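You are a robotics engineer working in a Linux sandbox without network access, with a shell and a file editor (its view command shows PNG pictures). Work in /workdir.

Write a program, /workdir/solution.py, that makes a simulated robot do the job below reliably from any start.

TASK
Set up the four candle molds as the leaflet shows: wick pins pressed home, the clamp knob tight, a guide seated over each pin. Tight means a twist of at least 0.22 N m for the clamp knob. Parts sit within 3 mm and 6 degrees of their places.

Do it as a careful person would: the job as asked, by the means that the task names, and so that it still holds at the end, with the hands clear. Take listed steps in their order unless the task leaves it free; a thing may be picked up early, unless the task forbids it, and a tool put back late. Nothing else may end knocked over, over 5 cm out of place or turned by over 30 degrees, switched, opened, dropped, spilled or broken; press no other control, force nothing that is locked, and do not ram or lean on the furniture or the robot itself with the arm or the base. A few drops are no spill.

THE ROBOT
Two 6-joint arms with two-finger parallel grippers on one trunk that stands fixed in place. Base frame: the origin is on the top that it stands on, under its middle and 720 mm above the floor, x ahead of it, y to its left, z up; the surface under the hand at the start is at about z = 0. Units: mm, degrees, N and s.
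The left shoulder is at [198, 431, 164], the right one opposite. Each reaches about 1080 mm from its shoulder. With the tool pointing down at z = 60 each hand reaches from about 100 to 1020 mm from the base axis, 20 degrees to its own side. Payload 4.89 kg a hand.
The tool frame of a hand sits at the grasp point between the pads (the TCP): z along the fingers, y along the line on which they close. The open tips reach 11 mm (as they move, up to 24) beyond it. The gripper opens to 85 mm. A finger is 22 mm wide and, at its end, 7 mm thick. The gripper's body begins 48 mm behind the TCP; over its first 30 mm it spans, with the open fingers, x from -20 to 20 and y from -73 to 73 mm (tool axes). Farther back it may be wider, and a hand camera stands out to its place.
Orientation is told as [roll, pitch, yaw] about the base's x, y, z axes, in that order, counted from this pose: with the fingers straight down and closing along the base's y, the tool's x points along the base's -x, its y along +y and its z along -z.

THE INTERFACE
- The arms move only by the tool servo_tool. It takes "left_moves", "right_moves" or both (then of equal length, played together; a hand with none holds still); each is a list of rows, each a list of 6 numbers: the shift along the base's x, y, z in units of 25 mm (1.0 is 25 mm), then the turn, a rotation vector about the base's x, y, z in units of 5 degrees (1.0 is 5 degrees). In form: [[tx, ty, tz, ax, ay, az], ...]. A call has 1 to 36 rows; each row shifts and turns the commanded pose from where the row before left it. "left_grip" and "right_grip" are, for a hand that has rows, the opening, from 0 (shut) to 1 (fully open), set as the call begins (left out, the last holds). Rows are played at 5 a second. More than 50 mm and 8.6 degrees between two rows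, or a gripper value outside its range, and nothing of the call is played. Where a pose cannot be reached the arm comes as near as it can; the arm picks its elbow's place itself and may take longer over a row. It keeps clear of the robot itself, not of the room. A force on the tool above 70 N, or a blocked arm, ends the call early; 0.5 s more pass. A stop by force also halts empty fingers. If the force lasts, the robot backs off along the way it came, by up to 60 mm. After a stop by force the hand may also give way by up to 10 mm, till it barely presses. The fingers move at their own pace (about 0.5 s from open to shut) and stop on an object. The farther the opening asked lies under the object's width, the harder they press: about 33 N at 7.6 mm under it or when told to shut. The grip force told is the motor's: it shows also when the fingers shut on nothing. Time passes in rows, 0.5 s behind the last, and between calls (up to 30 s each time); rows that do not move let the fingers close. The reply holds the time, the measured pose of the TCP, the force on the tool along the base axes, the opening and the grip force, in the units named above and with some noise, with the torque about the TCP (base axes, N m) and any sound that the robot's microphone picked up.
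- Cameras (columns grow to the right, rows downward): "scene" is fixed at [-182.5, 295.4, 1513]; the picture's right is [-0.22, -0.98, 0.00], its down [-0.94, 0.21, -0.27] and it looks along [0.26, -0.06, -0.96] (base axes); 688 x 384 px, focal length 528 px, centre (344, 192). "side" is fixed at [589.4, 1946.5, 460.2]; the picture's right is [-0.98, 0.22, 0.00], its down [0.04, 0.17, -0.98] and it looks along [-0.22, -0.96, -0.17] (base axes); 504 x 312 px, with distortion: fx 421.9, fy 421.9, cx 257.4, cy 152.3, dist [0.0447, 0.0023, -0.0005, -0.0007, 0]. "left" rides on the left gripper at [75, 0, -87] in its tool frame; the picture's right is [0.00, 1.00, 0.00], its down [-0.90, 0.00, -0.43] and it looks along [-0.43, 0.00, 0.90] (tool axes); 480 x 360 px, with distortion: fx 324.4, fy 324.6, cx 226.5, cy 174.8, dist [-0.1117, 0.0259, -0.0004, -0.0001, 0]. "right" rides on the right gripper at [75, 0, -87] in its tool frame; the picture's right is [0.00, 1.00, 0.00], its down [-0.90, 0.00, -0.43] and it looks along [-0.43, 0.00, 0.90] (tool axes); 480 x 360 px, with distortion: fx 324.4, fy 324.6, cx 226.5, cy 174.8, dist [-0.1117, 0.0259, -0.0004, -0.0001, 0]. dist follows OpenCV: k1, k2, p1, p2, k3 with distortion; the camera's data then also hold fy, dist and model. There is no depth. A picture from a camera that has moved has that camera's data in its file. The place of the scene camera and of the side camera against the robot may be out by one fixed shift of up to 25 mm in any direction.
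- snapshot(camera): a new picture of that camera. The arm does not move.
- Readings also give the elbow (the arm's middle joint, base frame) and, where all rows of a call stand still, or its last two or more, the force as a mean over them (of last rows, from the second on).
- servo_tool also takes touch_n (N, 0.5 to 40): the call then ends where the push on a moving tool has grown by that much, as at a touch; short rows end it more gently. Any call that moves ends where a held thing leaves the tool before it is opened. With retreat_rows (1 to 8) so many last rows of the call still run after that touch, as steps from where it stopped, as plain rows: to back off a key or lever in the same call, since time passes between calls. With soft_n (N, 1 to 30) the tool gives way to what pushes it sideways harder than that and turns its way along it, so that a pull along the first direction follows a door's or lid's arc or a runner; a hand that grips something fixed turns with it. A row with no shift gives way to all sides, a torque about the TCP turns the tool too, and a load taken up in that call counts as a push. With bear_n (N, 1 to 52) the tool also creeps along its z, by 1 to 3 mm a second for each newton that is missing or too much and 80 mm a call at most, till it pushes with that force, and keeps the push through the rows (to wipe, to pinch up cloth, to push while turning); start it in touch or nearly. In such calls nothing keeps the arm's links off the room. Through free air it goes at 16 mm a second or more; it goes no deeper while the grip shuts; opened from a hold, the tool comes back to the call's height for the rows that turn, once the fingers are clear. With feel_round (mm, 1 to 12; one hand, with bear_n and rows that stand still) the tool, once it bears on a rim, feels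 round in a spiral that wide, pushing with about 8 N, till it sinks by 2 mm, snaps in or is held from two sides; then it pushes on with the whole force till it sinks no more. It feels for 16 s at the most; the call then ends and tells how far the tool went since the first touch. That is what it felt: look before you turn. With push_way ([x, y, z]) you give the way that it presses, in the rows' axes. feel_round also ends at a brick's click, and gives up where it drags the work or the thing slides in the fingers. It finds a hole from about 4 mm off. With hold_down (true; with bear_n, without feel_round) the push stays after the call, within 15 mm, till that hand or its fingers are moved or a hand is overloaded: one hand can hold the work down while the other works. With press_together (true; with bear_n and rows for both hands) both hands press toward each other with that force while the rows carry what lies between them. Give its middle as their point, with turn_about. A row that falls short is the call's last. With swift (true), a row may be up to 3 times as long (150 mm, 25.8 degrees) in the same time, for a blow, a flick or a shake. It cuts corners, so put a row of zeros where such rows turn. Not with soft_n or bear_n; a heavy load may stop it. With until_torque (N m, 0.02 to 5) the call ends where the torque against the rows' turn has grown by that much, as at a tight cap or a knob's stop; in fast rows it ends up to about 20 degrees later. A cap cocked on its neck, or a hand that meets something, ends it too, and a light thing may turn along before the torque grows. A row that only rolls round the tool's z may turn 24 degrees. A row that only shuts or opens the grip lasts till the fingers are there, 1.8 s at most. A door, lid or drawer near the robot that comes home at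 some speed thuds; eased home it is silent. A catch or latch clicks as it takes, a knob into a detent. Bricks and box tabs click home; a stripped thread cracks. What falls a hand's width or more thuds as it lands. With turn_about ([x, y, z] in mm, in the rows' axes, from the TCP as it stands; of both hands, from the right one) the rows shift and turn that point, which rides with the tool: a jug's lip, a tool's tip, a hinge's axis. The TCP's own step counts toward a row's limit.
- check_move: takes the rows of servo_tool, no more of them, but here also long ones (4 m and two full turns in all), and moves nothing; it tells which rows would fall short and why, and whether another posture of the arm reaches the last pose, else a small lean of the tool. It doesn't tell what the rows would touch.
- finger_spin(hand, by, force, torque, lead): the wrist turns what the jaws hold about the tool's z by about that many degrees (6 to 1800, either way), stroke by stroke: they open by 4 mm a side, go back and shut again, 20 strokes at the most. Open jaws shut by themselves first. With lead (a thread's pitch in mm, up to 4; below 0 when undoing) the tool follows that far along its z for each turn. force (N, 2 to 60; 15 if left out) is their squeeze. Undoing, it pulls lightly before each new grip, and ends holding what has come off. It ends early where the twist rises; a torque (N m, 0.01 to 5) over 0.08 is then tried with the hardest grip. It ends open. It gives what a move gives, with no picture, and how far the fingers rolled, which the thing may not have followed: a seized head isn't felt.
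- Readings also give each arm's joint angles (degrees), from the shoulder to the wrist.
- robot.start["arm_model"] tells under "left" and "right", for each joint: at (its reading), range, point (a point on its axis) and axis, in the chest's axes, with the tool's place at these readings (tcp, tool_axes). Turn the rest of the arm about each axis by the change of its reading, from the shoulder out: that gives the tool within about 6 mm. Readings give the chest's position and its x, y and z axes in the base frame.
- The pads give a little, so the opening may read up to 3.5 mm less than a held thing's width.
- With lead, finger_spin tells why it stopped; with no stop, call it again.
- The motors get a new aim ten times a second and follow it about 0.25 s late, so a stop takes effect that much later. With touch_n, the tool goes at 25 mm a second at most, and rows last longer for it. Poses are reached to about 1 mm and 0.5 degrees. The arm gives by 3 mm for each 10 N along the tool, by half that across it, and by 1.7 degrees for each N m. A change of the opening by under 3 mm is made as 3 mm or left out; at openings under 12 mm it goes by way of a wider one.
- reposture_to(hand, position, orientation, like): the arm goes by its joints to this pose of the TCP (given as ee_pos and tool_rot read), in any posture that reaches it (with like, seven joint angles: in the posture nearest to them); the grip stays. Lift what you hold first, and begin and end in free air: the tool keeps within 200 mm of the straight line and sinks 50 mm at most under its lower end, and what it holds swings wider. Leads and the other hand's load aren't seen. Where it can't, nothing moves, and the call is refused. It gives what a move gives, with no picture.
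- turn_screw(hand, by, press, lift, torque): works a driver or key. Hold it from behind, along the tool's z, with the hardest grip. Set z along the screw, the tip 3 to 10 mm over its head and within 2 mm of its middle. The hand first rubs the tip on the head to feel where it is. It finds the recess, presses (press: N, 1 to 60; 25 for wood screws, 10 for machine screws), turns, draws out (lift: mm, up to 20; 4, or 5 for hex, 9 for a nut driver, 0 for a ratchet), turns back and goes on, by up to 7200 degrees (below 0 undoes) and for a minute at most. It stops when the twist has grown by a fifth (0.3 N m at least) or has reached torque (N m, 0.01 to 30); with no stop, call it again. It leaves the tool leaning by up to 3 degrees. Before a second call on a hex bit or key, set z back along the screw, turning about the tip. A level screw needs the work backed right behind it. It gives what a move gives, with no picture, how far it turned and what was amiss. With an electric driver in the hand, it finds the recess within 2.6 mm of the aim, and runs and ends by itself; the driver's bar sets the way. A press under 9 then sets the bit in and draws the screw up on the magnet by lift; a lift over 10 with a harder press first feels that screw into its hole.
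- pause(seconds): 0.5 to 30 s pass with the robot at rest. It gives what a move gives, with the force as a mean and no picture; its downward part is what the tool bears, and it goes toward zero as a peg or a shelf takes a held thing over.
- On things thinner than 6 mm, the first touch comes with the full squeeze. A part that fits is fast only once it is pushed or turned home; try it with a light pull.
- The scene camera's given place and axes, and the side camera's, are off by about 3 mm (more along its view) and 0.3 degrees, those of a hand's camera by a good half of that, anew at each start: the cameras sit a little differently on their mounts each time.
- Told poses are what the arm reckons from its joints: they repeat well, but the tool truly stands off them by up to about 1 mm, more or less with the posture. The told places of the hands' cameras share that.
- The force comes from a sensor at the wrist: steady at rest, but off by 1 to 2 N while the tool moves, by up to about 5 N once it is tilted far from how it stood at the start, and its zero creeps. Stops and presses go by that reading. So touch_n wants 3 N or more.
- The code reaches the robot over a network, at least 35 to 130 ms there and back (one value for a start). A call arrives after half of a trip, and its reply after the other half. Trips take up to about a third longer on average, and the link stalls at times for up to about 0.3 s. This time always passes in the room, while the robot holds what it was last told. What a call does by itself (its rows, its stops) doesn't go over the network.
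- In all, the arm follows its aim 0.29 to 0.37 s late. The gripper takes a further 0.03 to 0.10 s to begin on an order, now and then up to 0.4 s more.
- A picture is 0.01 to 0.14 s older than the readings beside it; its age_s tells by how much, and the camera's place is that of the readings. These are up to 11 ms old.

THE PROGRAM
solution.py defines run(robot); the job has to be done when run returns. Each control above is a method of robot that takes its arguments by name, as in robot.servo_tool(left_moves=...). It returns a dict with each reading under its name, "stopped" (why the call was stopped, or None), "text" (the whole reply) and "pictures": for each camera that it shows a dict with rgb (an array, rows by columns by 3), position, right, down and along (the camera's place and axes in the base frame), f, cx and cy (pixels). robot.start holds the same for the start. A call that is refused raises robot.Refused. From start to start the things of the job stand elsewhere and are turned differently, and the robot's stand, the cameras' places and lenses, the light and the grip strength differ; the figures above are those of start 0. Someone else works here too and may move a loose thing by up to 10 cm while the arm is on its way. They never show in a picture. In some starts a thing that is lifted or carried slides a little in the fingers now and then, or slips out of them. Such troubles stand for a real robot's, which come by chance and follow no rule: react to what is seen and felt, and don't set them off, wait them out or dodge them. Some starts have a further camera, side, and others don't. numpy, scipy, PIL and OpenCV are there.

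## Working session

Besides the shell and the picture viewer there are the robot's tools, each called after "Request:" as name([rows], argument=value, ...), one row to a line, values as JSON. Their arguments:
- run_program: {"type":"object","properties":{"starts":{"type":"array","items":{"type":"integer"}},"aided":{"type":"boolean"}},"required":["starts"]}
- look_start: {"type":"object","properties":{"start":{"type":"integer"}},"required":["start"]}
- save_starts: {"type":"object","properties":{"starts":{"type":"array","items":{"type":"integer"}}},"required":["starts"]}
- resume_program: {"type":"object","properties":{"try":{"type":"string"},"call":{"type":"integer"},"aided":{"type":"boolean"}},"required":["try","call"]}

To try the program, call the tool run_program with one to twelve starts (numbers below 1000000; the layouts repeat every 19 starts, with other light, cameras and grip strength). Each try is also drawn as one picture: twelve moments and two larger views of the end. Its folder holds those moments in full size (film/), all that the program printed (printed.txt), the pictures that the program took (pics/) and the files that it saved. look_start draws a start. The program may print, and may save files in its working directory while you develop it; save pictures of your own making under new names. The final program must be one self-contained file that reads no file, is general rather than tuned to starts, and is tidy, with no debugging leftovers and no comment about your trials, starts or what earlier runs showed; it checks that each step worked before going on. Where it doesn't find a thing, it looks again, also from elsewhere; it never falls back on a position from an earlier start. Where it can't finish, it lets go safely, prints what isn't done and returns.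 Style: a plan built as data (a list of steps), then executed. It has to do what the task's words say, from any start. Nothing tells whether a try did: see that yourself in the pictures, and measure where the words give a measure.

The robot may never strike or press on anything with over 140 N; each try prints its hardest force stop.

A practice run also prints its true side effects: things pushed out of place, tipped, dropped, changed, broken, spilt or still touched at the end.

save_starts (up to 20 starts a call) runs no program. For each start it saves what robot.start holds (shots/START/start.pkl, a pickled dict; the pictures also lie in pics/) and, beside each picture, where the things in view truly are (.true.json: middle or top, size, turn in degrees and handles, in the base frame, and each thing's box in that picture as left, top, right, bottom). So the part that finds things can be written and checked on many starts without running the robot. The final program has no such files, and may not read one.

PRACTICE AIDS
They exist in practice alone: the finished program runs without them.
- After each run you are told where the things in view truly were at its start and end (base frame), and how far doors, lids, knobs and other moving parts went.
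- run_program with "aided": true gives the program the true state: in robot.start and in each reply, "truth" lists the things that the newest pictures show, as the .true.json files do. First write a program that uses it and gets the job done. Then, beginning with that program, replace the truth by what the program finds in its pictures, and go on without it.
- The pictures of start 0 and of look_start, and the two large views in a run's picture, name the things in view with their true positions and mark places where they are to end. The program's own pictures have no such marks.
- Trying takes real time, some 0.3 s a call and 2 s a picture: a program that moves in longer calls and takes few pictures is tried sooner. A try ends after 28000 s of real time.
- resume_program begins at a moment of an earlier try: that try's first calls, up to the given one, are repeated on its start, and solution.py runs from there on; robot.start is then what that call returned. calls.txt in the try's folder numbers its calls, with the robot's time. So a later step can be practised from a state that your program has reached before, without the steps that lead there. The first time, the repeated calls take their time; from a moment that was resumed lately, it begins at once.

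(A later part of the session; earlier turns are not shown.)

```bash
cd /workdir; cat src/80_* src/90_*; cat dev/hdr.py dev/devlog.py
```

```text
# ---------------------------------------------------------------------------
# Fitting the parts. Heights are those of a part's underside over the table.
# ---------------------------------------------------------------------------

KNOB_TORQUE, THREAD_PITCH = 0.4, 1.25   # N m, mm
KNOB_TRAVEL = 4.0                       # a tight knob has gone down the stud by more than this
HARDEST_PUSH = 50.0                     # N
SITES = tuple(range(len(POCKETS)))


def leave(bench, arm, seat, site):
    """Lets go of a part on its seat, and checks in a picture that it has stayed there."""
    thing = arm.held
    let_go(arm, "fitted", seat, bench.base, site)
    if not sight(bench, thing, bench.look(arm), 3.0):
        raise loss(thing)


def press_home(bench, arm, seat, site):
    """Pushes a pin with the palm till it has snapped in; one that is held at a slant is only left standing."""
    thing, by_palm = arm.held, arm.hold is pin.holds[0]
    if by_palm and not arm.snapped:
        arm.feel_to(shift(z=-25) @ arm.aim, HARDEST_PUSH, 1.5)
    log("  snapped", arm.snapped, desc(inverse(seat) @ arm.pose @ arm.grip))  #dev
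    thing.fast = by_palm
    let_go(arm, "fitted", seat, bench.base, site)
    if not by_palm:
        bench.doubts.append(place_of(seat))
        thing.put("lost", seat)


def screw_down(bench, arm, seat, site):
    """Turns the knob till it has twice withstood the torque, and checks that it has gone down the stud."""
    thing, arm.held, tight = arm.held, None, 0
    thing.put("fitted", seat_of(bench, knob, site) @ shift(z=-7), bench.base, site)
    for _ in range(7):
        arm.note(bench.robot.finger_spin(hand=arm.name, by=1080, force=20, torque=KNOB_TORQUE, lead=THREAD_PITCH))
        arm.aim = arm.pose
        log("  spun", arm.reply["fingers rolled"], arm.reply["strokes"], round(arm.pose[2, 3], 1), arm.reply["stopped"], arm.reply["clock"])  #dev
        tight += "torque" in (arm.reply["stopped"] or "")
        if tight == 2:
            break
    arm.follow([straight(arm.aim, shift(z=65) @ arm.aim)])
    view = bench.look(arm)
    fits = [fit_shape(KNOB, thing.pose @ turn(z=yaw), [view], (0.1, 0.1, 5, 0, 0, 10)) for yaw in (0, 20, 40)]
    fit = max(fits, key=lambda fit: fit.match)
    log("  knob", desc(inverse(bench.base.pose) @ fit.pose), fit.match)  #dev
    if not fit.good(0.5):
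        raise loss(thing)
    thing.put("fitted", fit.pose, bench.base, site)
    thing.fast = tight == 2 and fit.pose[2, 3] < FITTINGS[knob].seat - KNOB_TRAVEL


@dataclass(frozen=True)
class Fitting:
    sites: tuple
    seat: float         # where it is lowered to
    entry: float        # where it meets what it has to go into or over
    approach: float     # where it is brought in and looked at
    push: float         # N
    allowance: float    # how far above its seat it may come to a stop
    leeway: tuple       # the misfit within which one that is found there counts as being on its seat
    finish: callable


FITTINGS = {seal: Fitting(SITES, 12, 18, 36, 8, 3.5, (2.5, 2, 2.5, 1), leave),
            pin: Fitting(SITES, 16, 35, 60, 35, 2.0, (5, 22, 8, 1), press_home),
            tube: Fitting(SITES, 26, 35, 160, 8, 3.5, (2.5, 2.5, 3, 1), leave),
            plate: Fitting((None,), 91, 124, 160, 6, 3.0, (2.5, 2.5, 2, 3), leave),
            knob: Fitting((None,), 120.5, 124, 160, 6, 1.8, (2.5, 11, 6, 31), screw_down),
            guide: Fitting(SITES, 93.5, 132, 160, 6, 3.0, (2.5, 2.5, 4, 5), leave)}
SLANTED_PIN_FITTING = replace(FITTINGS[pin], push=11, allowance=14)


def seat_of(bench, kind, site):
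    """A part's pose when it is home; a guide lies square to the line from the stud."""
    if site is None:
        return bench.base.pose @ shift(z=FITTINGS[kind].seat)
    return bench.base.pose @ shift(*POCKETS[site], FITTINGS[kind].seat) @ turn(z=135 + 90 * site)


def lower(arm, seat):
    """Brings the held part down onto its seat, feeling for the way in where it catches; returns whether it did."""
    def above():
        return arm.pose[2, 3] - goal[2, 3]

    kind, goal = arm.held.kind, seat @ inverse(arm.grip)
    fitting = FITTINGS[kind] if arm.hold is kind.holds[0] else SLANTED_PIN_FITTING
    over = shift(z=fitting.entry - fitting.seat + 4) @ goal
    if arm.pose[2, 3] > over[2, 3]:
        arm.settle(shift(z=above()) @ goal)
        if not arm.feel_to(over, TOUCH):
            arm.settle(over)
    for attempt in range(4):
        touched = arm.feel_to(shift(z=-above() - 4 - 0.35 * fitting.push) @ arm.aim, fitting.push, 1.5)
        log("  lowered", round(above(), 1), touched, (place_of(arm.pose) - place_of(goal))[:2].round(1), arm.force, arm.opening)  #dev
        if above() < fitting.allowance:
            return True
        if attempt == 1 and kind.period:
            arm.play([arm.aim @ turn(z=angle) for angle in (0, 1, 2, 1, 0, -1, -2, -1, 0, 0)], bear_n=5)
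        else:
            arm.stay(10, bear_n=max(8, 1.3 * fitting.push), feel_round=4, push_way=[0, 0, -1])
        log("  felt", round(above(), 1), (place_of(arm.pose) - place_of(goal))[:2].round(1), arm.force, arm.reply["stopped"])  #dev
        arm.aim = arm.pose
        arm.settle(shift(z=1 + 0.3 * max(0.0, arm.force[2])) @ arm.pose)
    arm.follow([straight(arm.aim, shift(z=fitting.approach - fitting.seat - above()) @ arm.aim)])
    return False


def bring_home(bench, arm, site):
    """Lowers the held part and finishes its fitting; one that does not go home is put down to be taken anew."""
    kind = arm.held.kind
    seat = aligned(seat_of(bench, kind, site), arm.pose @ arm.grip, kind.period)
    bench.reviewed = False
    if not lower(arm, seat):
        bench.doubts.append(place_of(seat))
        if kind is not pin:
            set_aside(bench, arm)
        raise Trouble(f"the {kind.name} does not go home")
    FITTINGS[kind].finish(bench, arm, seat, site)


def is_fitted(bench, kind, site):
    return bench.fitted(kind, site) is not None


def fit_part(bench, kind, site):
    """Fetches a part and puts it on its seat, with the camera on the outer side."""
    facing = None if site is None else yaw_of(bench.base.pose) + 225 + 90 * site
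    errand = Errand(kind, seat_of(bench, kind, site), FITTINGS[kind].approach - FITTINGS[kind].seat, facing)
    arm, goal = fetch(bench, errand)
    bench.go(arm, shift(z=errand.rise) @ goal, then=[goal])
    view = bench.look(arm)
    check_grip(arm, view)
    if not sight(bench, bench.base, unladen(view), 4.0):
        raise loss(bench.base)
    bring_home(bench, arm, site)


def is_fast(bench, kind, site):
    return is_fitted(bench, kind, site) and bench.fitted(kind, site).fast


def fasten(bench, kind, site):
    """Takes hold again of a pin or the knob that stands at its place but is not home, and finishes its fitting."""
    thing = bench.fitted(kind, site)
    if kind is pin:
        thing.put("fitted", shift(z=FITTINGS[pin].entry - FITTINGS[pin].seat) @ seat_of(bench, pin, site), bench.base, site)
    for choice, *_ in grasps(bench, thing, kind.holds[:1], 3):
        close_on(bench, choice)
        seize(choice.arm, choice)
        return bring_home(bench, choice.arm, site)
    raise Trouble(f"no hand can get at the {kind.name}")


def is_reviewed(bench):
    return bench.reviewed


def review(bench):
    """Looks at the finished molds from all round."""
    examine(bench, bench.base.middle)
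    bench.reviewed = True
# ---------------------------------------------------------------------------
# The plan. The first step that is not done is always the one worked on, so
# whatever is lost or undone on the way is taken up again.
# ---------------------------------------------------------------------------

@dataclass(frozen=True)
class Step:
    title: str
    is_done: callable
    action: callable
    arguments: tuple = ()
    tries: int = 6


def fitting_steps(kind, verb, fastening=None):
    """The steps for all parts of a kind: each is put in its place and, if need be, made fast."""
    for site in FITTINGS[kind].sites:
        name = f"the {kind.name}" if site is None else f"{kind.name} {site + 1}"
        yield Step(f"{verb} {name}", is_fitted, fit_part, (kind, site))
        if fastening:
            yield Step(f"{fastening} {name}", is_fast, fasten, (kind, site), tries=3)


PLAN = [
    Step("look over the table", is_surveyed, survey, tries=2),
    Step("find the mold base", has_base, search, tries=2),
    Step("check the right camera", is_calibrated, calibrate, (1,)),
    Step("check the left camera", is_calibrated, calibrate, (0,)),
    Step("find what is lost", all_found, search, tries=2),
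    Step("clear the mold base", is_base_clear, clear_base),
    Step("draw the mold base clear of the shoulders", has_room, draw_base_out, tries=3),
    *fitting_steps(seal, "seat"),
    *fitting_steps(pin, "insert", "press home"),
    *fitting_steps(tube, "stand"),
    *fitting_steps(plate, "lay on"),
    *fitting_steps(knob, "put on", "tighten"),
    *fitting_steps(guide, "seat"),
    Step("look the molds over", is_reviewed, review, tries=2),
]


def open_steps(bench):
    return [step for step in PLAN if not step.is_done(bench, *step.arguments)]


def clear_hands(bench):
    """Puts down whatever is still held, and takes both hands away."""
    for arm in bench.arms:
        try:
            if arm.held:
                set_aside(bench, arm)
            bench.park(arm)
        except (Trouble, bench.robot.Refused) as trouble:
            print(f"The {arm.name} hand is not clear: {trouble}")


def run(robot):
    bench, failures = Bench(robot), collections.Counter()
    start_log(bench)  #dev
    while (steps := open_steps(bench)) and failures[steps[0]] < steps[0].tries:
        step = steps[0]
        log("==", step.title, clock(bench))  #dev
        try:
            step.action(bench, *step.arguments)
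            if not step.is_done(bench, *step.arguments):
                raise Trouble("not done yet")
        except (Trouble, robot.Refused) as trouble:
            failures[step] += 1
            print(f"{step.title}: {trouble}")
    clear_hands(bench)
    print("Not done: " + "; ".join(step.title for step in steps) if steps else "The four molds are set up.")
import collections
import copy
import functools
import itertools
from dataclasses import dataclass, field, replace

import cv2
import numpy as np
from scipy.spatial import ConvexHull
from scipy.spatial.transform import Rotation

import pickle, time, sys, warnings
warnings.filterwarnings('ignore', message='Gimbal')
np.set_printoptions(suppress=True, precision=2)
LOG = dict(file=None, n=0, t0=time.time(), level=1)
def desc(p):
    r = Rotation.from_matrix(p[:3, :3]).as_euler('xyz', degrees=True)
    return '(%.1f %.1f %.1f | %.1f %.1f %.1f)' % (*p[:3, 3], *r)
def log(*a, level=1):
    if LOG['file']: print(*a, file=LOG['file'], flush=True)
    elif level <= LOG['level']: print(*a)
def clock(bench): return '%.0f real %.0f cpu %.0f' % (max(a.reply['clock'] for a in bench.arms), time.time() - LOG['t0'], time.process_time())
def start_log(bench):
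    if 'offline' in vars(type(bench.robot)): return
    LOG['file'] = open('log.txt', 'w'); LOG['t0'] = time.time()
    import builtins
    globals()['print'] = lambda *a, **k: builtins.print(*a, **k) if 'file' in k else (builtins.print(*a), builtins.print('!!', *a, file=LOG['file'], flush=True))
def snap(bench):
    ix = {id(t): i for i, t in enumerate(bench.things)}
    return dict(things=[(t.kind.name, t.state, ix.get(id(t.carrier)), t.relative, t.site) for t in bench.things], leaflet=bench.leaflet, side=bench.side, span=bench.span,
                arms=[dict(pose=a.pose, opening=a.opening, tint=a.tint, mount=a.mount, grip=a.grip, held=ix.get(id(a.held)),
                           hold=a.hold and {k: v for k, v in a.hold.__dict__.items() if k != 'grasps'}, calibrated=a.calibrated) for a in bench.arms])
def keep(bench, arm, view, picture):
    if 'offline' in vars(type(bench.robot)): return
    LOG['n'] += 1
    pic = dict(picture); pic['rgb'] = cv2.imencode('.png', picture['rgb'])[1]
    pickle.dump(dict(picture=pic, arm=arm.name, state=snap(bench), truth=LOG.get('truth')), open('v%03d.pkl' % LOG['n'], 'wb'))
    log('  [v%03d %s]' % (LOG['n'], arm.name))
def truth_near(kind, pose):
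    m = kind.middle(pose); c = [t for t in LOG.get('truth') or [] if t['name'] == kind.name]
    if not c: return ''
    t = min(c, key=lambda t: length(t['centre'] - m))
    return 'TRUE off %s tilt %s' % ((t['centre'] - m).round(0), t['tilt'])
```

```bash
cd /workdir; cat dev/rv.py; cat dev/t_survey.py; ls runs | tail -40 | tr '\n' ' '; ls runs/029*; ls shots | tr '\n' ' '
```

```text
# saved views of a run
import sys; sys.path.insert(0,'/workdir/dev')
from off import *
import glob
class Snap(Rb):
    offline=True
    def snapshot(s,camera): return {'pictures':{camera:s.picture}}
def load(run,i):
    d=pickle.load(open(f'/workdir/runs/{run}/v{i:03d}.pkl','rb')); n=int(run.split('start')[1])
    pic=dict(d['picture']); pic['rgb']=cv2.imdecode(pic['rgb'],1)
    r=Snap(n); r.picture=pic; b=Bench(r); st=d['state']; restore(b,st)
    for a,s in zip(b.arms,st['arms']):
        a.pose=a.aim=s['pose']; a.opening=s['opening']; a.tint=s['tint']; a.mount=s['mount']; a.grip=s['grip']; a.calibrated=s['calibrated']
        a.held=None if s['held'] is None else b.things[s['held']]
        if a.held: a.hold=min(a.held.kind.holds,key=lambda h:sum(getattr(h,k)!=v for k,v in s['hold'].items() if hasattr(h,k)))
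    arm=b.arms[d['arm']=='right']; v=b.look(arm); v.rgb=pic['rgb']; v.truth=d.get('truth')
    return b,arm,v
def views(run,idx): return [load(run,i)[2] for i in idx]
def draw(v,items=(),scale=2,blind=True):
    im=cv2.resize(np.clip(v.colours*170,0,255).astype(np.uint8)[...,::-1],None,fx=scale,fy=scale,interpolation=cv2.INTER_CUBIC)
    if blind:
        cs,_=cv2.findContours(cv2.resize(v.blind,None,fx=scale,fy=scale,interpolation=0),cv2.RETR_LIST,cv2.CHAIN_APPROX_SIMPLE); cv2.drawContours(im,cs,-1,(255,128,0),1)
    for shape,pose in items:
        for pts,_,_ in shape.edges(pose,v,4.0):
            for p in v.pixels(apply(pose,pts)): cv2.circle(im,tuple(((p+.5)*scale-.5).round().astype(int).tolist()),1,(255,0,255),-1)
    return np.ascontiguousarray(im[::-1,::-1])
def sheet(ims,cols,out='/tmp/a.png'):
    ims=list(ims)
    while len(ims)%cols: ims.append(ims[0]*0)
    cv2.imwrite(out,np.vstack([np.hstack(ims[i:i+cols]) for i in range(0,len(ims),cols)]))
def ortho(vs,z=0,xs=(-100,820),ys=(-1000,1000),pitch=3):
    P=plane(shift(z=z),np.arange(xs[1],xs[0],-pitch),np.arange(ys[1],ys[0],-pitch)); tot=np.zeros(P.shape,np.float32); w=np.zeros(P.shape[:2],np.float32)
    for v in vs:
        loc=v.local(P); px=v.lens(loc); k=v.sees(P)*((np.maximum(v.eye[2]-z,0)/length(loc))**10+.002)
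        tot+=k[...,None]*v.read(v.colours,px); w+=k
    return np.clip(tot/(w[...,None]+1e-9)*170,0,255).astype(np.uint8)[...,::-1].copy()
from rv import *
import re
lib.LOG['level']=0
for run in sys.argv[1:]:
    txt=open(f'/workdir/runs/{run}/log.txt').read()
    n=min(13,len(re.findall(r'\[v\d+',txt[:txt.find('== check') if '== check' in txt else 99999])))
    ref,_,_=load(run,n+7*('== check' in txt))
    b=Bench(Snap(int(run.split('start')[1]))); t0=time.time()
    for i in range(1,n+1):
        b0,arm,v=load(run,i); a=b.arms[arm.name=='right']; a.pose=a.aim=arm.pose; a.opening=arm.opening
        o=b.other(a); o.pose=o.aim=b0.other(arm).pose; b.robot.picture=b0.robot.picture
        b.views.append(b.look(a)); b.span=table_span(b.views); leaflet,ends=leaflet_pose(b.views)
        if ends==2 or len(b.views)>=6: b.leaflet=leaflet
    if len(sys.argv)==2: lib.LOG['level']=2; cv2.imwrite('/tmp/a.png',ortho(b.views))
    take_stock(b)
    err=[min([length(t.middle-u.middle) for u in ref.of(t.kind) if u.pose is not None]+[999]) for t in b.standing()]
    print(run,n,'span',b.span,'leaf',desc(b.leaflet) if b.leaflet is not None else None,'lost',[t.kind.name for t in b.lost()],'err %.1f'%max(err),b.standing()[np.argmax(err)].kind.name,b.standing()[np.argmax(err)].middle,'cpu %.0f'%(time.time()-t0),flush=True)
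020_start9 021_start14 022_start0 023_start10 023_start11 023_start12 023_start7 024_start10 024_start11 024_start12 024_start7 025_start10 025_start12 025_start7 026_start20 026_start21 026_start22 026_start23 026_start24 026_start25 026_start27 026_start28 026_start32 026_start34 026_start35 026_start36 027_start8 028_start21 028_start27 028_start33 029_start19 029_start22 029_start24 029_start25 029_start26 029_start29 029_start30 029_start31 029_start36 029_start37 runs/029_start19:
calls.txt
film
film.png
log.txt
pics
printed.txt
solution.py
v001.pkl
v002.pkl
v003.pkl
v004.pkl
v005.pkl
v006.pkl
v007.pkl
v008.pkl
v009.pkl
v010.pkl
v011.pkl
v012.pkl
v013.pkl
v014.pkl
v015.pkl
v016.pkl
v017.pkl
v018.pkl
v019.pkl
v020.pkl
v021.pkl
v022.pkl
v023.pkl
v024.pkl
v025.pkl
v026.pkl
v027.pkl
v028.pkl
v029.pkl
v030.pkl
v031.pkl
v032.pkl
v033.pkl
v034.pkl
v035.pkl
v036.pkl
v037.pkl
v038.pkl
v039.pkl
v040.pkl
v041.pkl
v042.pkl
v043.pkl
v044.pkl
v045.pkl
v046.pkl
v047.pkl
v048.pkl
v049.pkl
v050.pkl
v051.pkl
v052.pkl
v053.pkl
v054.pkl
v055.pkl
v056.pkl
v057.pkl
v058.pkl
v059.pkl
v060.pkl
v061.pkl
v062.pkl
v063.pkl
v064.pkl
v065.pkl
v066.pkl
v067.pkl
v068.pkl
v069.pkl
v070.pkl
v071.pkl
v072.pkl
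v073.pkl
v074.pkl
v075.pkl
v076.pkl
v077.pkl
v078.pkl
v079.pkl
v080.pkl
v081.pkl
v082.pkl
v083.pkl
v084.pkl
v085.pkl
v086.pkl
v087.pkl
v088.pkl
v089.pkl
v090.pkl
v091.pkl
v092.pkl
v093.pkl
v094.pkl
v095.pkl
v096.pkl
v097.pkl
v098.pkl
v099.pkl
v100.pkl
v101.pkl
v102.pkl
v103.pkl
v104.pkl
v105.pkl
v106.pkl
v107.pkl
v108.pkl
v109.pkl
v110.pkl
v111.pkl
v112.pkl
v113.pkl
v114.pkl
v115.pkl
v116.pkl
v117.pkl
v118.pkl
v119.pkl
v120.pkl
v121.pkl
v122.pkl
v123.pkl
v124.pkl
v125.pkl
v126.pkl
v127.pkl
v128.pkl
v129.pkl
v130.pkl
v131.pkl
v132.pkl
v133.pkl
v134.pkl
v135.pkl
v136.pkl
v137.pkl
v138.pkl
v139.pkl
v140.pkl
v141.pkl
v142.pkl
v143.pkl
v144.pkl
v145.pkl
v146.pkl
v147.pkl
v148.pkl
v149.pkl
v150.pkl
v151.pkl
v152.pkl
v153.pkl
v154.pkl
v155.pkl
v156.pkl
v157.pkl
v158.pkl
v159.pkl
v160.pkl
v161.pkl
v162.pkl
v163.pkl
v164.pkl
v165.pkl
v166.pkl
v167.pkl
v168.pkl
v169.pkl
v170.pkl
v171.pkl
v172.pkl
v173.pkl
v174.pkl
v175.pkl
v176.pkl
v177.pkl
v178.pkl
v179.pkl
v180.pkl
v181.pkl
v182.pkl
v183.pkl
v184.pkl
v185.pkl
v186.pkl
v187.pkl
v188.pkl
v189.pkl
v190.pkl
v191.pkl
v192.pkl
v193.pkl
v194.pkl
v195.pkl
v196.pkl
v197.pkl
v198.pkl
v199.pkl
v200.pkl
v201.pkl
v202.pkl
v203.pkl
v204.pkl
v205.pkl
v206.pkl
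v207.pkl
v208.pkl
v209.pkl
v210.pkl
v211.pkl
v212.pkl
v213.pkl
v214.pkl
v215.pkl
v216.pkl
v217.pkl
v218.pkl
v219.pkl
v220.pkl
v221.pkl
v222.pkl
v223.pkl
v224.pkl
v225.pkl
v226.pkl
v227.pkl
v228.pkl
v229.pkl
v230.pkl
v231.pkl
v232.pkl
v233.pkl
v234.pkl
v235.pkl
v236.pkl
v237.pkl
v238.pkl
v239.pkl
v240.pkl
v241.pkl
v242.pkl
v243.pkl
v244.pkl
v245.pkl
v246.pkl
v247.pkl
v248.pkl
v249.pkl
v250.pkl
v251.pkl
v252.pkl
v253.pkl
v254.pkl
v255.pkl
v256.pkl
v257.pkl
v258.pkl
v259.pkl
v260.pkl
v261.pkl
v262.pkl
v263.pkl
v264.pkl
v265.pkl
v266.pkl
v267.pkl
v268.pkl
v269.pkl
v270.pkl
v271.pkl
v272.pkl
v273.pkl
v274.pkl
v275.pkl
v276.pkl
v277.pkl
v278.pkl
v279.pkl
v280.pkl
v281.pkl
v282.pkl
v283.pkl
v284.pkl
v285.pkl
v286.pkl
v287.pkl
v288.pkl
v289.pkl
v290.pkl
v291.pkl
v292.pkl

runs/029_start22:
calls.txt
film
film.png
log.txt
pics
printed.txt
solution.py
v001.pkl
v002.pkl
v003.pkl
v004.pkl
v005.pkl
v006.pkl
v007.pkl
v008.pkl
v009.pkl
v010.pkl
v011.pkl
v012.pkl
v013.pkl
v014.pkl
v015.pkl
v016.pkl
v017.pkl
v018.pkl
v019.pkl
v020.pkl
v021.pkl
v022.pkl
v023.pkl
v024.pkl
v025.pkl
v026.pkl
v027.pkl
v028.pkl
v029.pkl
v030.pkl
v031.pkl
v032.pkl
v033.pkl
v034.pkl
v035.pkl
v036.pkl
v037.pkl
v038.pkl
v039.pkl
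v040.pkl
v041.pkl
v042.pkl
v043.pkl
v044.pkl
v045.pkl
v046.pkl
v047.pkl
v048.pkl
v049.pkl
v050.pkl
v051.pkl
v052.pkl
v053.pkl
v054.pkl
v055.pkl
v056.pkl
v057.pkl
v058.pkl
v059.pkl
v060.pkl
v061.pkl
v062.pkl
v063.pkl
v064.pkl
v065.pkl
v066.pkl
v067.pkl
v068.pkl
v069.pkl
v070.pkl
v071.pkl
v072.pkl
v073.pkl
v074.pkl
v075.pkl
v076.pkl
v077.pkl
v078.pkl
v079.pkl
v080.pkl
v081.pkl
v082.pkl
v083.pkl
v084.pkl
v085.pkl
v086.pkl
v087.pkl
v088.pkl
v089.pkl
v090.pkl
v091.pkl
v092.pkl
v093.pkl
v094.pkl
v095.pkl
v096.pkl
v097.pkl
v098.pkl
v099.pkl
v100.pkl
v101.pkl
v102.pkl
v103.pkl
v104.pkl
v105.pkl
v106.pkl
v107.pkl
v108.pkl
v109.pkl
v110.pkl
v111.pkl
v112.pkl
v113.pkl
v114.pkl
v115.pkl
v116.pkl
v117.pkl
v118.pkl
v119.pkl
v120.pkl
v121.pkl
v122.pkl
v123.pkl
v124.pkl
v125.pkl
v126.pkl
v127.pkl
v128.pkl
v129.pkl
v130.pkl
v131.pkl
v132.pkl
v133.pkl
v134.pkl
v135.pkl
v136.pkl
v137.pkl
v138.pkl
v139.pkl
v140.pkl
v141.pkl
v142.pkl
v143.pkl
v144.pkl
v145.pkl
v146.pkl
v147.pkl
v148.pkl
v149.pkl
v150.pkl
v151.pkl
v152.pkl
v153.pkl
v154.pkl
v155.pkl
v156.pkl
v157.pkl
v158.pkl
v159.pkl
v160.pkl
v161.pkl
v162.pkl
v163.pkl
v164.pkl
v165.pkl
v166.pkl
v167.pkl
v168.pkl
v169.pkl
v170.pkl
v171.pkl
v172.pkl
v173.pkl
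v174.pkl
v175.pkl
v176.pkl
v177.pkl
v178.pkl
v179.pkl
v180.pkl
v181.pkl
v182.pkl
v183.pkl
v184.pkl
v185.pkl
v186.pkl
v187.pkl
v188.pkl
v189.pkl
v190.pkl
v191.pkl
v192.pkl
v193.pkl
v194.pkl
v195.pkl
v196.pkl
v197.pkl
v198.pkl
v199.pkl
v200.pkl
v201.pkl
v202.pkl
v203.pkl
v204.pkl
v205.pkl
v206.pkl
v207.pkl
v208.pkl
v209.pkl
v210.pkl

runs/029_start24:
calls.txt
film
film.png
log.txt
pics
printed.txt
solution.py
v001.pkl
v002.pkl
v003.pkl
v004.pkl
v005.pkl
v006.pkl
v007.pkl
v008.pkl
v009.pkl
v010.pkl
v011.pkl
v012.pkl
v013.pkl
v014.pkl
v015.pkl
v016.pkl
v017.pkl
v018.pkl
v019.pkl
v020.pkl
v021.pkl
v022.pkl
v023.pkl
v024.pkl
v025.pkl
v026.pkl
v027.pkl
v028.pkl
v029.pkl
v030.pkl
v031.pkl
v032.pkl
v033.pkl
v034.pkl
v035.pkl
v036.pkl
v037.pkl
v038.pkl
v039.pkl
v040.pkl
v041.pkl
v042.pkl
v043.pkl
v044.pkl
v045.pkl
v046.pkl
v047.pkl
v048.pkl
v049.pkl
v050.pkl
v051.pkl
v052.pkl
v053.pkl
v054.pkl
v055.pkl
v056.pkl
v057.pkl
v058.pkl
v059.pkl
v060.pkl
v061.pkl
v062.pkl
v063.pkl
v064.pkl
v065.pkl
v066.pkl
v067.pkl
v068.pkl
v069.pkl
v070.pkl
v071.pkl
v072.pkl
v073.pkl
v074.pkl
v075.pkl
v076.pkl
v077.pkl
v078.pkl
v079.pkl
v080.pkl
v081.pkl
v082.pkl
v083.pkl
v084.pkl
v085.pkl
v086.pkl
v087.pkl
v088.pkl
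v089.pkl
v090.pkl
v091.pkl
v092.pkl
v093.pkl
v094.pkl
v095.pkl
v096.pkl
v097.pkl
v098.pkl
v099.pkl
v100.pkl
v101.pkl
v102.pkl
v103.pkl
v104.pkl
v105.pkl
v106.pkl
v107.pkl
v108.pkl
v109.pkl
v110.pkl
v111.pkl
v112.pkl
v113.pkl
v114.pkl
v115.pkl
v116.pkl
v117.pkl
v118.pkl
v119.pkl
v120.pkl
v121.pkl
v122.pkl
v123.pkl
v124.pkl
v125.pkl
v126.pkl
v127.pkl
v128.pkl
v129.pkl
v130.pkl
v131.pkl
v132.pkl
v133.pkl
v134.pkl
v135.pkl
v136.pkl
v137.pkl
v138.pkl
v139.pkl
v140.pkl
v141.pkl
v142.pkl
v143.pkl
v144.pkl
v145.pkl
v146.pkl
v147.pkl
v148.pkl
v149.pkl
v150.pkl
v151.pkl
v152.pkl
v153.pkl
v154.pkl
v155.pkl
v156.pkl
v157.pkl
v158.pkl
v159.pkl
v160.pkl
v161.pkl
v162.pkl
v163.pkl
v164.pkl
v165.pkl
v166.pkl
v167.pkl

runs/029_start25:
calls.txt
film
film.png
log.txt
pics
printed.txt
solution.py
v001.pkl
v002.pkl
v003.pkl
v004.pkl
v005.pkl
v006.pkl
v007.pkl
v008.pkl
v009.pkl
v010.pkl
v011.pkl
v012.pkl
v013.pkl
v014.pkl
v015.pkl
v016.pkl
v017.pkl
v018.pkl
v019.pkl
v020.pkl
v021.pkl
v022.pkl
v023.pkl
v024.pkl
v025.pkl
v026.pkl
v027.pkl
v028.pkl
v029.pkl
v030.pkl
v031.pkl
v032.pkl
v033.pkl
v034.pkl
v035.pkl
v036.pkl
v037.pkl
v038.pkl
v039.pkl
v040.pkl
v041.pkl
v042.pkl
v043.pkl
v044.pkl
v045.pkl
v046.pkl
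v047.pkl
v048.pkl
v049.pkl
v050.pkl
v051.pkl
v052.pkl
v053.pkl
v054.pkl
v055.pkl
v056.pkl
v057.pkl
v058.pkl
v059.pkl
v060.pkl
v061.pkl
v062.pkl
v063.pkl
v064.pkl
v065.pkl
v066.pkl
v067.pkl
v068.pkl
v069.pkl
v070.pkl
v071.pkl
v072.pkl
v073.pkl
v074.pkl
v075.pkl
v076.pkl
v077.pkl
v078.pkl
v079.pkl
v080.pkl
v081.pkl
v082.pkl
v083.pkl
v084.pkl
v085.pkl
v086.pkl
v087.pkl
v088.pkl
v089.pkl
v090.pkl
v091.pkl
v092.pkl
v093.pkl
v094.pkl
v095.pkl
v096.pkl
v097.pkl
v098.pkl
v099.pkl
v100.pkl
v101.pkl
v102.pkl
v103.pkl
v104.pkl
v105.pkl
v106.pkl
v107.pkl
v108.pkl

runs/029_start26:
calls.txt
film
film.png
log.txt
pics
printed.txt
solution.py
v001.pkl
v002.pkl
v003.pkl
v004.pkl
v005.pkl
v006.pkl
v007.pkl
v008.pkl
v009.pkl
v010.pkl
v011.pkl
v012.pkl
v013.pkl
v014.pkl
v015.pkl
v016.pkl
v017.pkl
v018.pkl
v019.pkl
v020.pkl
v021.pkl
v022.pkl
v023.pkl
v024.pkl
v025.pkl
v026.pkl
v027.pkl

runs/029_start29:
calls.txt
film
film.png
log.txt
pics
printed.txt
solution.py
v001.pkl
v002.pkl
v003.pkl
v004.pkl
v005.pkl
v006.pkl
v007.pkl
v008.pkl
v009.pkl
v010.pkl
v011.pkl
v012.pkl
v013.pkl
v014.pkl
v015.pkl
v016.pkl
v017.pkl
v018.pkl
v019.pkl
v020.pkl
v021.pkl
v022.pkl
v023.pkl
v024.pkl
v025.pkl
v026.pkl
v027.pkl
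v028.pkl
v029.pkl
v030.pkl
v031.pkl
v032.pkl
v033.pkl
v034.pkl
v035.pkl
v036.pkl
v037.pkl
v038.pkl
v039.pkl
v040.pkl
v041.pkl
v042.pkl
v043.pkl
v044.pkl
v045.pkl
v046.pkl
v047.pkl
v048.pkl
v049.pkl
v050.pkl
v051.pkl
v052.pkl
v053.pkl
v054.pkl
v055.pkl
v056.pkl
v057.pkl
v058.pkl
v059.pkl
v060.pkl
v061.pkl
v062.pkl
v063.pkl
v064.pkl
v065.pkl
v066.pkl
v067.pkl
v068.pkl
v069.pkl
v070.pkl
v071.pkl
v072.pkl
v073.pkl
v074.pkl

runs/029_start30:
calls.txt
film
film.png
log.txt
pics
printed.txt
solution.py
v001.pkl
v002.pkl
v003.pkl
v004.pkl
v005.pkl
v006.pkl
v007.pkl
v008.pkl
v009.pkl
v010.pkl
v011.pkl
v012.pkl
v013.pkl
v014.pkl
v015.pkl
v016.pkl
v017.pkl
v018.pkl
v019.pkl
v020.pkl
v021.pkl
v022.pkl
v023.pkl
v024.pkl
v025.pkl
v026.pkl
v027.pkl
v028.pkl
v029.pkl
v030.pkl
v031.pkl
v032.pkl
v033.pkl
v034.pkl
v035.pkl
v036.pkl
v037.pkl
v038.pkl
v039.pkl
v040.pkl
v041.pkl
v042.pkl
v043.pkl
v044.pkl
v045.pkl
v046.pkl
v047.pkl
v048.pkl
v049.pkl
v050.pkl
v051.pkl
v052.pkl
v053.pkl
v054.pkl
v055.pkl
v056.pkl
v057.pkl
v058.pkl
v059.pkl
v060.pkl
v061.pkl
v062.pkl
v063.pkl
v064.pkl
v065.pkl
v066.pkl
v067.pkl
v068.pkl
v069.pkl
v070.pkl
v071.pkl
v072.pkl
v073.pkl
v074.pkl
v075.pkl
v076.pkl
v077.pkl
v078.pkl
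v079.pkl
v080.pkl
v081.pkl
v082.pkl
v083.pkl
v084.pkl
v085.pkl
v086.pkl
v087.pkl
v088.pkl
v089.pkl
v090.pkl
v091.pkl
v092.pkl
v093.pkl
v094.pkl
v095.pkl
v096.pkl
v097.pkl
v098.pkl
v099.pkl
v100.pkl
v101.pkl
v102.pkl
v103.pkl
v104.pkl
v105.pkl
v106.pkl
v107.pkl
v108.pkl
v109.pkl
v110.pkl
v111.pkl
v112.pkl
v113.pkl
v114.pkl
v115.pkl
v116.pkl
v117.pkl
v118.pkl
v119.pkl
v120.pkl
v121.pkl
v122.pkl
v123.pkl
v124.pkl
v125.pkl
v126.pkl
v127.pkl
v128.pkl
v129.pkl
v130.pkl
v131.pkl
v132.pkl
v133.pkl
v134.pkl
v135.pkl
v136.pkl
v137.pkl
v138.pkl
v139.pkl
v140.pkl
v141.pkl
v142.pkl
v143.pkl
v144.pkl
v145.pkl
v146.pkl
v147.pkl
v148.pkl
v149.pkl
v150.pkl
v151.pkl
v152.pkl
v153.pkl
v154.pkl
v155.pkl
v156.pkl
v157.pkl
v158.pkl
v159.pkl
v160.pkl
v161.pkl
v162.pkl
v163.pkl
v164.pkl
v165.pkl
v166.pkl
v167.pkl
v168.pkl
v169.pkl

runs/029_start31:
calls.txt
film
film.png
log.txt
pics
printed.txt
solution.py
v001.pkl
v002.pkl
v003.pkl
v004.pkl
v005.pkl
v006.pkl
v007.pkl
v008.pkl
v009.pkl
v010.pkl
v011.pkl
v012.pkl
v013.pkl
v014.pkl
v015.pkl
v016.pkl
v017.pkl
v018.pkl
v019.pkl
v020.pkl
v021.pkl
v022.pkl
v023.pkl
v024.pkl
v025.pkl
v026.pkl
v027.pkl
v028.pkl
v029.pkl
v030.pkl
v031.pkl
v032.pkl
v033.pkl
v034.pkl
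v035.pkl
v036.pkl
v037.pkl
v038.pkl
v039.pkl
v040.pkl
v041.pkl
v042.pkl
v043.pkl
v044.pkl
v045.pkl
v046.pkl
v047.pkl
v048.pkl
v049.pkl
v050.pkl
v051.pkl
v052.pkl
v053.pkl
v054.pkl
v055.pkl
v056.pkl
v057.pkl
v058.pkl
v059.pkl
v060.pkl
v061.pkl
v062.pkl
v063.pkl
v064.pkl
v065.pkl
v066.pkl
v067.pkl
v068.pkl
v069.pkl
v070.pkl
v071.pkl
v072.pkl
v073.pkl
v074.pkl
v075.pkl
v076.pkl
v077.pkl
v078.pkl
v079.pkl
v080.pkl
v081.pkl
v082.pkl
v083.pkl
v084.pkl
v085.pkl
v086.pkl
v087.pkl
v088.pkl
v089.pkl
v090.pkl
v091.pkl
v092.pkl
v093.pkl
v094.pkl
v095.pkl
v096.pkl
v097.pkl
v098.pkl
v099.pkl
v100.pkl
v101.pkl
v102.pkl
v103.pkl
v104.pkl
v105.pkl
v106.pkl
v107.pkl
v108.pkl
v109.pkl
v110.pkl
v111.pkl
v112.pkl
v113.pkl
v114.pkl
v115.pkl
v116.pkl
v117.pkl
v118.pkl
v119.pkl
v120.pkl
v121.pkl
v122.pkl
v123.pkl
v124.pkl
v125.pkl
v126.pkl
v127.pkl
v128.pkl
v129.pkl
v130.pkl
v131.pkl
v132.pkl
v133.pkl
v134.pkl
v135.pkl
v136.pkl
v137.pkl
v138.pkl
v139.pkl
v140.pkl
v141.pkl
v142.pkl
v143.pkl
v144.pkl
v145.pkl
v146.pkl
v147.pkl
v148.pkl
v149.pkl
v150.pkl
v151.pkl
v152.pkl
v153.pkl
v154.pkl
v155.pkl
v156.pkl
v157.pkl
v158.pkl
v159.pkl
v160.pkl
v161.pkl
v162.pkl
v163.pkl
v164.pkl
v165.pkl
v166.pkl
v167.pkl
v168.pkl
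v169.pkl
v170.pkl
v171.pkl

runs/029_start36:
calls.txt
film
film.png
log.txt
pics
printed.txt
solution.py
v001.pkl
v002.pkl
v003.pkl
v004.pkl
v005.pkl
v006.pkl
v007.pkl
v008.pkl
v009.pkl
v010.pkl
v011.pkl
v012.pkl
v013.pkl
v014.pkl
v015.pkl
v016.pkl
v017.pkl
v018.pkl
v019.pkl
v020.pkl
v021.pkl
v022.pkl
v023.pkl
v024.pkl
v025.pkl
v026.pkl
v027.pkl
v028.pkl
v029.pkl
v030.pkl
v031.pkl
v032.pkl
v033.pkl
v034.pkl
v035.pkl
v036.pkl
v037.pkl
v038.pkl
v039.pkl
v040.pkl
v041.pkl
v042.pkl
v043.pkl
v044.pkl
v045.pkl
v046.pkl
v047.pkl
v048.pkl
v049.pkl
v050.pkl
v051.pkl
v052.pkl
v053.pkl
v054.pkl
v055.pkl
v056.pkl
v057.pkl
v058.pkl
v059.pkl
v060.pkl
v061.pkl
v062.pkl
v063.pkl
v064.pkl
v065.pkl
v066.pkl
v067.pkl
v068.pkl
v069.pkl
v070.pkl
v071.pkl
v072.pkl
v073.pkl
v074.pkl
v075.pkl
v076.pkl
v077.pkl
v078.pkl
v079.pkl
v080.pkl
v081.pkl
v082.pkl
v083.pkl
v084.pkl
v085.pkl
v086.pkl
v087.pkl
v088.pkl
v089.pkl
v090.pkl
v091.pkl
v092.pkl
v093.pkl
v094.pkl
v095.pkl
v096.pkl
v097.pkl
v098.pkl
v099.pkl
v100.pkl
v101.pkl
v102.pkl
v103.pkl
v104.pkl
v105.pkl
v106.pkl
v107.pkl
v108.pkl
v109.pkl
v110.pkl
v111.pkl
v112.pkl
v113.pkl
v114.pkl
v115.pkl
v116.pkl
v117.pkl
v118.pkl
v119.pkl
v120.pkl
v121.pkl
v122.pkl
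v123.pkl
v124.pkl
v125.pkl
v126.pkl
v127.pkl
v128.pkl
v129.pkl
v130.pkl
v131.pkl
v132.pkl
v133.pkl
v134.pkl
v135.pkl
v136.pkl

runs/029_start37:
calls.txt
film
film.png
log.txt
pics
printed.txt
solution.py
v001.pkl
v002.pkl
v003.pkl
v004.pkl
v005.pkl
v006.pkl
v007.pkl
v008.pkl
v009.pkl
v010.pkl
v011.pkl
v012.pkl
v013.pkl
v014.pkl
v015.pkl
v016.pkl
v017.pkl
v018.pkl
v019.pkl
v020.pkl
v021.pkl
v022.pkl
v023.pkl
v024.pkl
v025.pkl
v026.pkl
v027.pkl
v028.pkl
v029.pkl
v030.pkl
v031.pkl
v032.pkl
v033.pkl
v034.pkl
v035.pkl
v036.pkl
v037.pkl
v038.pkl
v039.pkl
v040.pkl
v041.pkl
v042.pkl
v043.pkl
v044.pkl
v045.pkl
v046.pkl
v047.pkl
v048.pkl
v049.pkl
v050.pkl
v051.pkl
v052.pkl
v053.pkl
v054.pkl
v055.pkl
v056.pkl
v057.pkl
v058.pkl
v059.pkl
v060.pkl
v061.pkl
v062.pkl
v063.pkl
v064.pkl
v065.pkl
v066.pkl
v067.pkl
v068.pkl
v069.pkl
v070.pkl
v071.pkl
v072.pkl
v073.pkl
v074.pkl
v075.pkl
v076.pkl
v077.pkl
v078.pkl
v079.pkl
v080.pkl
v081.pkl
v082.pkl
v083.pkl
v084.pkl
v085.pkl
v086.pkl
v087.pkl
v088.pkl
v089.pkl
v090.pkl
v091.pkl
v092.pkl
v093.pkl
v094.pkl
v095.pkl
v096.pkl
v097.pkl
v098.pkl
v099.pkl
v100.pkl
v101.pkl
v102.pkl
v103.pkl
v104.pkl
v105.pkl
v106.pkl
v107.pkl
v108.pkl
0 1 10 11 12 13 14 15 16 17 18 2 3 4 5 6 7 8 9 
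```

```bash
cd /workdir; cat dev/off.py dev/fall.py dev/layouts.py dev/from_v.py dev/lg.sh
```

```text
# kinematic stand-in: runs the plan on known layouts without pictures
import sys; sys.path.insert(0,'/workdir/dev')
import lib, pickle, time, numpy as np
from lib import *
KN={k.name:k for k in KINDS}
def restore(b,st):
    for t,(name,state,c,rel,site) in zip(b.things,st['things']):
        t.state,t.relative,t.site=state,rel,site; t.carrier=None if c is None else b.things[c]
    b.leaflet=st['leaflet']; b.side=min(b.side,st.get('side',0)); b.span=st.get('span',(-900,900))
class Rb:
    offline=True
    class Refused(Exception): pass
    def __init__(s,n): s.start=pickle.load(open(f'/workdir/shots/{n%19}/start.pkl','rb')); s.rows=0
def play(a,poses,opening=None,**o):
    poses=list(poses); a.robot.rows+=len(poses)+3
    if not poses: return None
    a.pose=a.aim=poses[-1]; a.reply['clock']=a.robot.rows/5
    if opening is not None:
        h=sys._getframe(2).f_locals.get('hold') if sys._getframe(2).f_code.co_name=='close_on' else None
        a.opening=h.width-0.5 if h and opening==h.squeeze else opening
    return None
def setup(n,st):
    b=Bench(Rb(n)); restore(b,st)
    for a in b.arms: a.calibrated=True
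    return b
def fake_search(b):
    b.doubts.clear()
    for t in b.lost(): lodge(b,t,settled(t.kind,shift(z=0 if t.kind is pin and tilt_of(t.pose)<10 else -apply(t.pose,t.kind.shape.corners)[:,2].min())@t.pose))
def stub():
    lib.Arm.play=play; lib.Bench.look=lambda b,a:None
    lib.sight=lambda *a:True; lib.check_grip=lambda *a:None; lib.unladen=lambda v:v; lib.examine=lambda *a:None; lib.search=fake_search
    def sd(b,arm,seat,site):
        t,arm.held=arm.held,None; t.put('fitted',shift(z=-7)@seat,b.base); t.fast=True; arm.opening=51; arm.follow([straight(arm.aim,shift(z=65)@arm.aim)])
    FITTINGS[knob]=replace(FITTINGS[knob],finish=sd)
    def ph(b,arm,seat,site): arm.snapped=True; press_home(b,arm,seat,site)
    FITTINGS[pin]=replace(FITTINGS[pin],finish=ph)
def execute(b,verbose=False,until=None):
    ev=[]; fails=collections.Counter()
    lib.log=lambda *a,**k:(ev.append(a),verbose and print(*a))
    while (st:=[s for s in open_steps(b) if s.action not in (survey,calibrate)]):
        s=st[0]
        if until and until(s): break
        try:
            (fake_search if s.action is search else s.action)(b,*s.arguments)
            if not s.is_done(b,*s.arguments): raise Trouble('not yet')
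        except Trouble as e:
            fails[s]+=1
            if str(e)!='not yet' or fails[s]>2: return 'FAIL %s: %s'%(s.title,e),ev
    return 'ok',ev
def brief(ev): return ' '.join(e[1].split()[1][:2]+e[2][0].upper()+('%d'%e[4] if e[4] else '')+('n' if e[5]-KN[e[1]].holds[e[4]].width<12 else '') if e[0]=='take' else '>' if e[0]=='set aside' else 'DRAW%d'%length(e[2]) for e in ev if e[0] in('take','set aside','draw base'))
LEAF={0:(560,200),2:(560,125),4:(500,200),5:(540,200),6:(540,150),7:(540,100),8:(520,60),9:(540,200)}
def layouts():
    L=pickle.load(open('/workdir/dev/layouts.pkl','rb'))
    for n,st in L.items():
        if st['leaflet'] is None: st['leaflet']=shift(*LEAF[n])@turn(y=27.7)
        st['things']=[t if t[1]!='lost' else (t[0],'loose',None,shift(587,-60),None) for t in st['things']]
    return L
def random_layout(seed):
    r=np.random.default_rng(seed); U=r.uniform
    off=np.clip(U(-260,260),-200,200); dy=U(-90,90); leaf=shift(U(535,560),off+dy)@turn(z=U(-8,8))@turn(y=27.7)
    cols=[(60,420),(60,-420)]; placed=[]
    LB=block(leaf,(0,30),(-212,212),(0,328))
    def put(kind,gen,colgap=8):
        for _ in range(5000):
            p=gen(); sp=kind.spheres(p)
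            if gap_to_blocks(sp,placed+[post(shift(*c),88,0,200) for c in cols]+[post(np.eye(4),60,0,200),LB])>colgap and sp[:,0].min()>-40 and abs(sp[:,1]-off).max()<690:
                placed.extend(block(p,xs,ys,(0,200),rad) for xs,ys,_,rad in kind.boxes); return p
        raise RuntimeError
    B=put(base,lambda:shift(U(200,400),np.clip(off+U(-60,120),-190,240))@turn(z=U(-20,20)))
    bx,by=B[:2,3]
    R=put(rack,lambda:shift(np.clip(bx+U(-200,30),150,400),by+U(-255,-150))@turn(z=U(70,130)),20)
    P=put(plate,lambda:shift(np.clip(bx+U(-190,140),95,430),by+U(-490,-350))@turn(z=U(0,90)),10)
    def left(): return shift(U(0,530),off+(U(60,560) if U()<0.88 else U(-160,60)))@turn(z=U(0,360))
    def right(): return shift(U(70,500) if U()<0.9 else U(500,590),off+(U(-360,0) if U()<0.8 else U(0,210)))@turn(z=U(0,360))
    th=[('mold base','loose',None,B,None),('pin rack','loose',None,R,None),('clamp plate','loose',None,P,None)]
    for k,g in ((seal,left),(tube,left),(knob,right),(guide,right)):
        for _ in range(k.count): th.append((k.name,'loose',None,put(k,g,14),None))
    if U()<0.15:
        placed[:]=placed[:-5]+placed[-5:]; i=7; 
        try: th[i]=(tube.name,'loose',None,put(tube,lambda:left()@tube.rests[1].attitude,14),None)
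        except RuntimeError: pass
    th+=[('wick pin','loose',1,shift(s,0,5),None) for s in RACK_SLOTS]
    return dict(things=th,leaflet=leaf,side=max(off-765,-850))
def layout(n): return layouts()[n] if n<100 else random_layout(n)
if __name__=='__main__':
    stub(); L=layouts()
    for n in [int(a) for a in sys.argv[1:]] or L:
        b=setup(n,layout(n)); t0=time.time(); r,ev=execute(b,len(sys.argv)==2)
        print(n,r,brief(ev),'rows %ds cpu %.0fs'%(b.robot.rows/5,time.time()-t0),flush=True)
# planner test: one part of a kind lies in an odd way somewhere between its place and the base
from off import *
import why as W, signal
UPS={seal:[(0,0,-1),(1,0,0),(0,0,1)],pin:[(1,0,0)],tube:[(0,0,-1),(1,0,0.05),(1,0,0.05),(1,0,0.05)],knob:[(0,0,-1),(0,1,0),(0,0,1)],guide:[(0,0,-1),(0,1,0),(0,1,-.17),(0,0,1)]}
LS=layouts()
def alarm(*a): raise TimeoutError
signal.signal(signal.SIGALRM,alarm)
def make(seed):
    r=np.random.default_rng(seed); n=sorted(LS)[r.integers(len(LS))]; kind=list(UPS)[seed%5]
    b=setup(n,LS[n])
    if not has_room(b): b.base.put('loose',shift(30,-15)@b.base.pose)
    for k in (seal,pin,tube,plate,knob):
        if k is kind: break
        for t,site in zip(b.of(k),FITTINGS[k].sites): t.put('fitted',seat_of(b,k,site),b.base,site); t.fast=True
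    ts=b.of(kind); t=ts[r.integers(kind.count)]; a=t.middle; up=np.array(UPS[kind][r.integers(len(UPS[kind]))],float); up/=length(up)
    for o,site in zip([o for o in ts if o is not t],FITTINGS[kind].sites): o.put('fitted',seat_of(b,kind,site),b.base,site); o.fast=True
    for _ in range(1000):
        p=a+r.uniform()**2*(b.base.middle-a)+r.normal(0,70,3); pose=shift(*p[:2])@turn(z=r.uniform(0,360))@kind.resting(up)
        if b.on_table(p) and gap_to_blocks(kind.spheres(pose),b.blocks([t])+MAST+[post(shift(60,y),80,0,200) for y in (420,-420)])>1: break
    lib.log=lambda *a,**k:None; lodge(b,t,settled(kind,pose))
    return b,t,n,kind,up,p
def case(seed,verbose=False):
    b,t,n,kind,up,p=make(seed); t0=time.process_time(); signal.alarm(150)
    try: res,ev=execute(b,verbose,lambda s:s.action in (fit_part,review) and (not s.arguments or s.arguments[0] is not kind))
    except TimeoutError: res,ev='FAIL time',[]
    signal.alarm(0)
    print(seed,n,kind.name,up.round(1),p[:2].round(),res,brief(ev),'cpu %.0f'%(time.process_time()-t0),flush=True)
    if res!='ok' and verbose:
        for t in b.of(kind,'loose'): W.why(b,t,90*round(tilt_of(t.pose)/90))
stub()
if __name__=='__main__':
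    a=[int(x) for x in sys.argv[1:]]
    for s in (range(*a) if len(a)>1 else a): case(s,len(a)==1)
# states after the survey of the newest runs -> dev/layouts.pkl
from rv import *
lib.LOG['level']=0
out=pickle.load(open('layouts.pkl','rb')); done=set()
for run in sorted((r.split('/')[-1] for r in glob.glob('../runs/*_start*')),reverse=True):
    n=int(run.split('start')[1])%19
    if n in done or run<'023': continue
    for f in sorted(glob.glob(f'../runs/{run}/v*.pkl')):
        st=pickle.load(open(f,'rb'))['state']
        if all(a['calibrated'] for a in st['arms']) and all(t[1]=='loose' for t in st['things']) and st['leaflet'] is not None:
            if 'span' not in st:
                st['span']=table_span(views(run,range(1,7))); st['side']=min(-590,st['span'][0]-60)
            out[n]=st; done.add(n); break
for n,st in out.items():
    if 'span' not in st: off={0:200,7:100}.get(n,0); st['span']=(off-700,off+700); st['side']=off-760
pickle.dump(out,open('layouts.pkl','wb')); print(sorted(done),sorted(out),{n:round(s['side']) for n,s in out.items()})
# plans on from a saved state
from rv import *
import why as W
b,arm,v=load(sys.argv[1],int(sys.argv[2])); stub()
for t in b.of(pin,'fitted'): t.fast=True
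t0=time.time(); r,ev=execute(b); print(r,brief(ev),'cpu %.0f'%(time.time()-t0))
if r!='ok':
    k=next(k for k in KINDS if k.name in r.split(':')[1])
    for t in b.of(k,'loose'): W.why(b,t,90*round(tilt_of(t.pose)/90))
#!/bin/bash
# lg.sh rundir [from-regex] [lines]
grep -av "as much as\|force on the tool\|^   sighting\|^   ends\|^left_\|^right_\|^chest\|^clock\|^stopped\|^$" /workdir/runs/$1/log.txt | cut -c1-210 | awk '/^  \[v/{printf "%s",$1; next}{print}' | awk -v r="${2:-.}" -v n="${3:-1000}" '!on && $0~r{on=1} on && c++<n'
```

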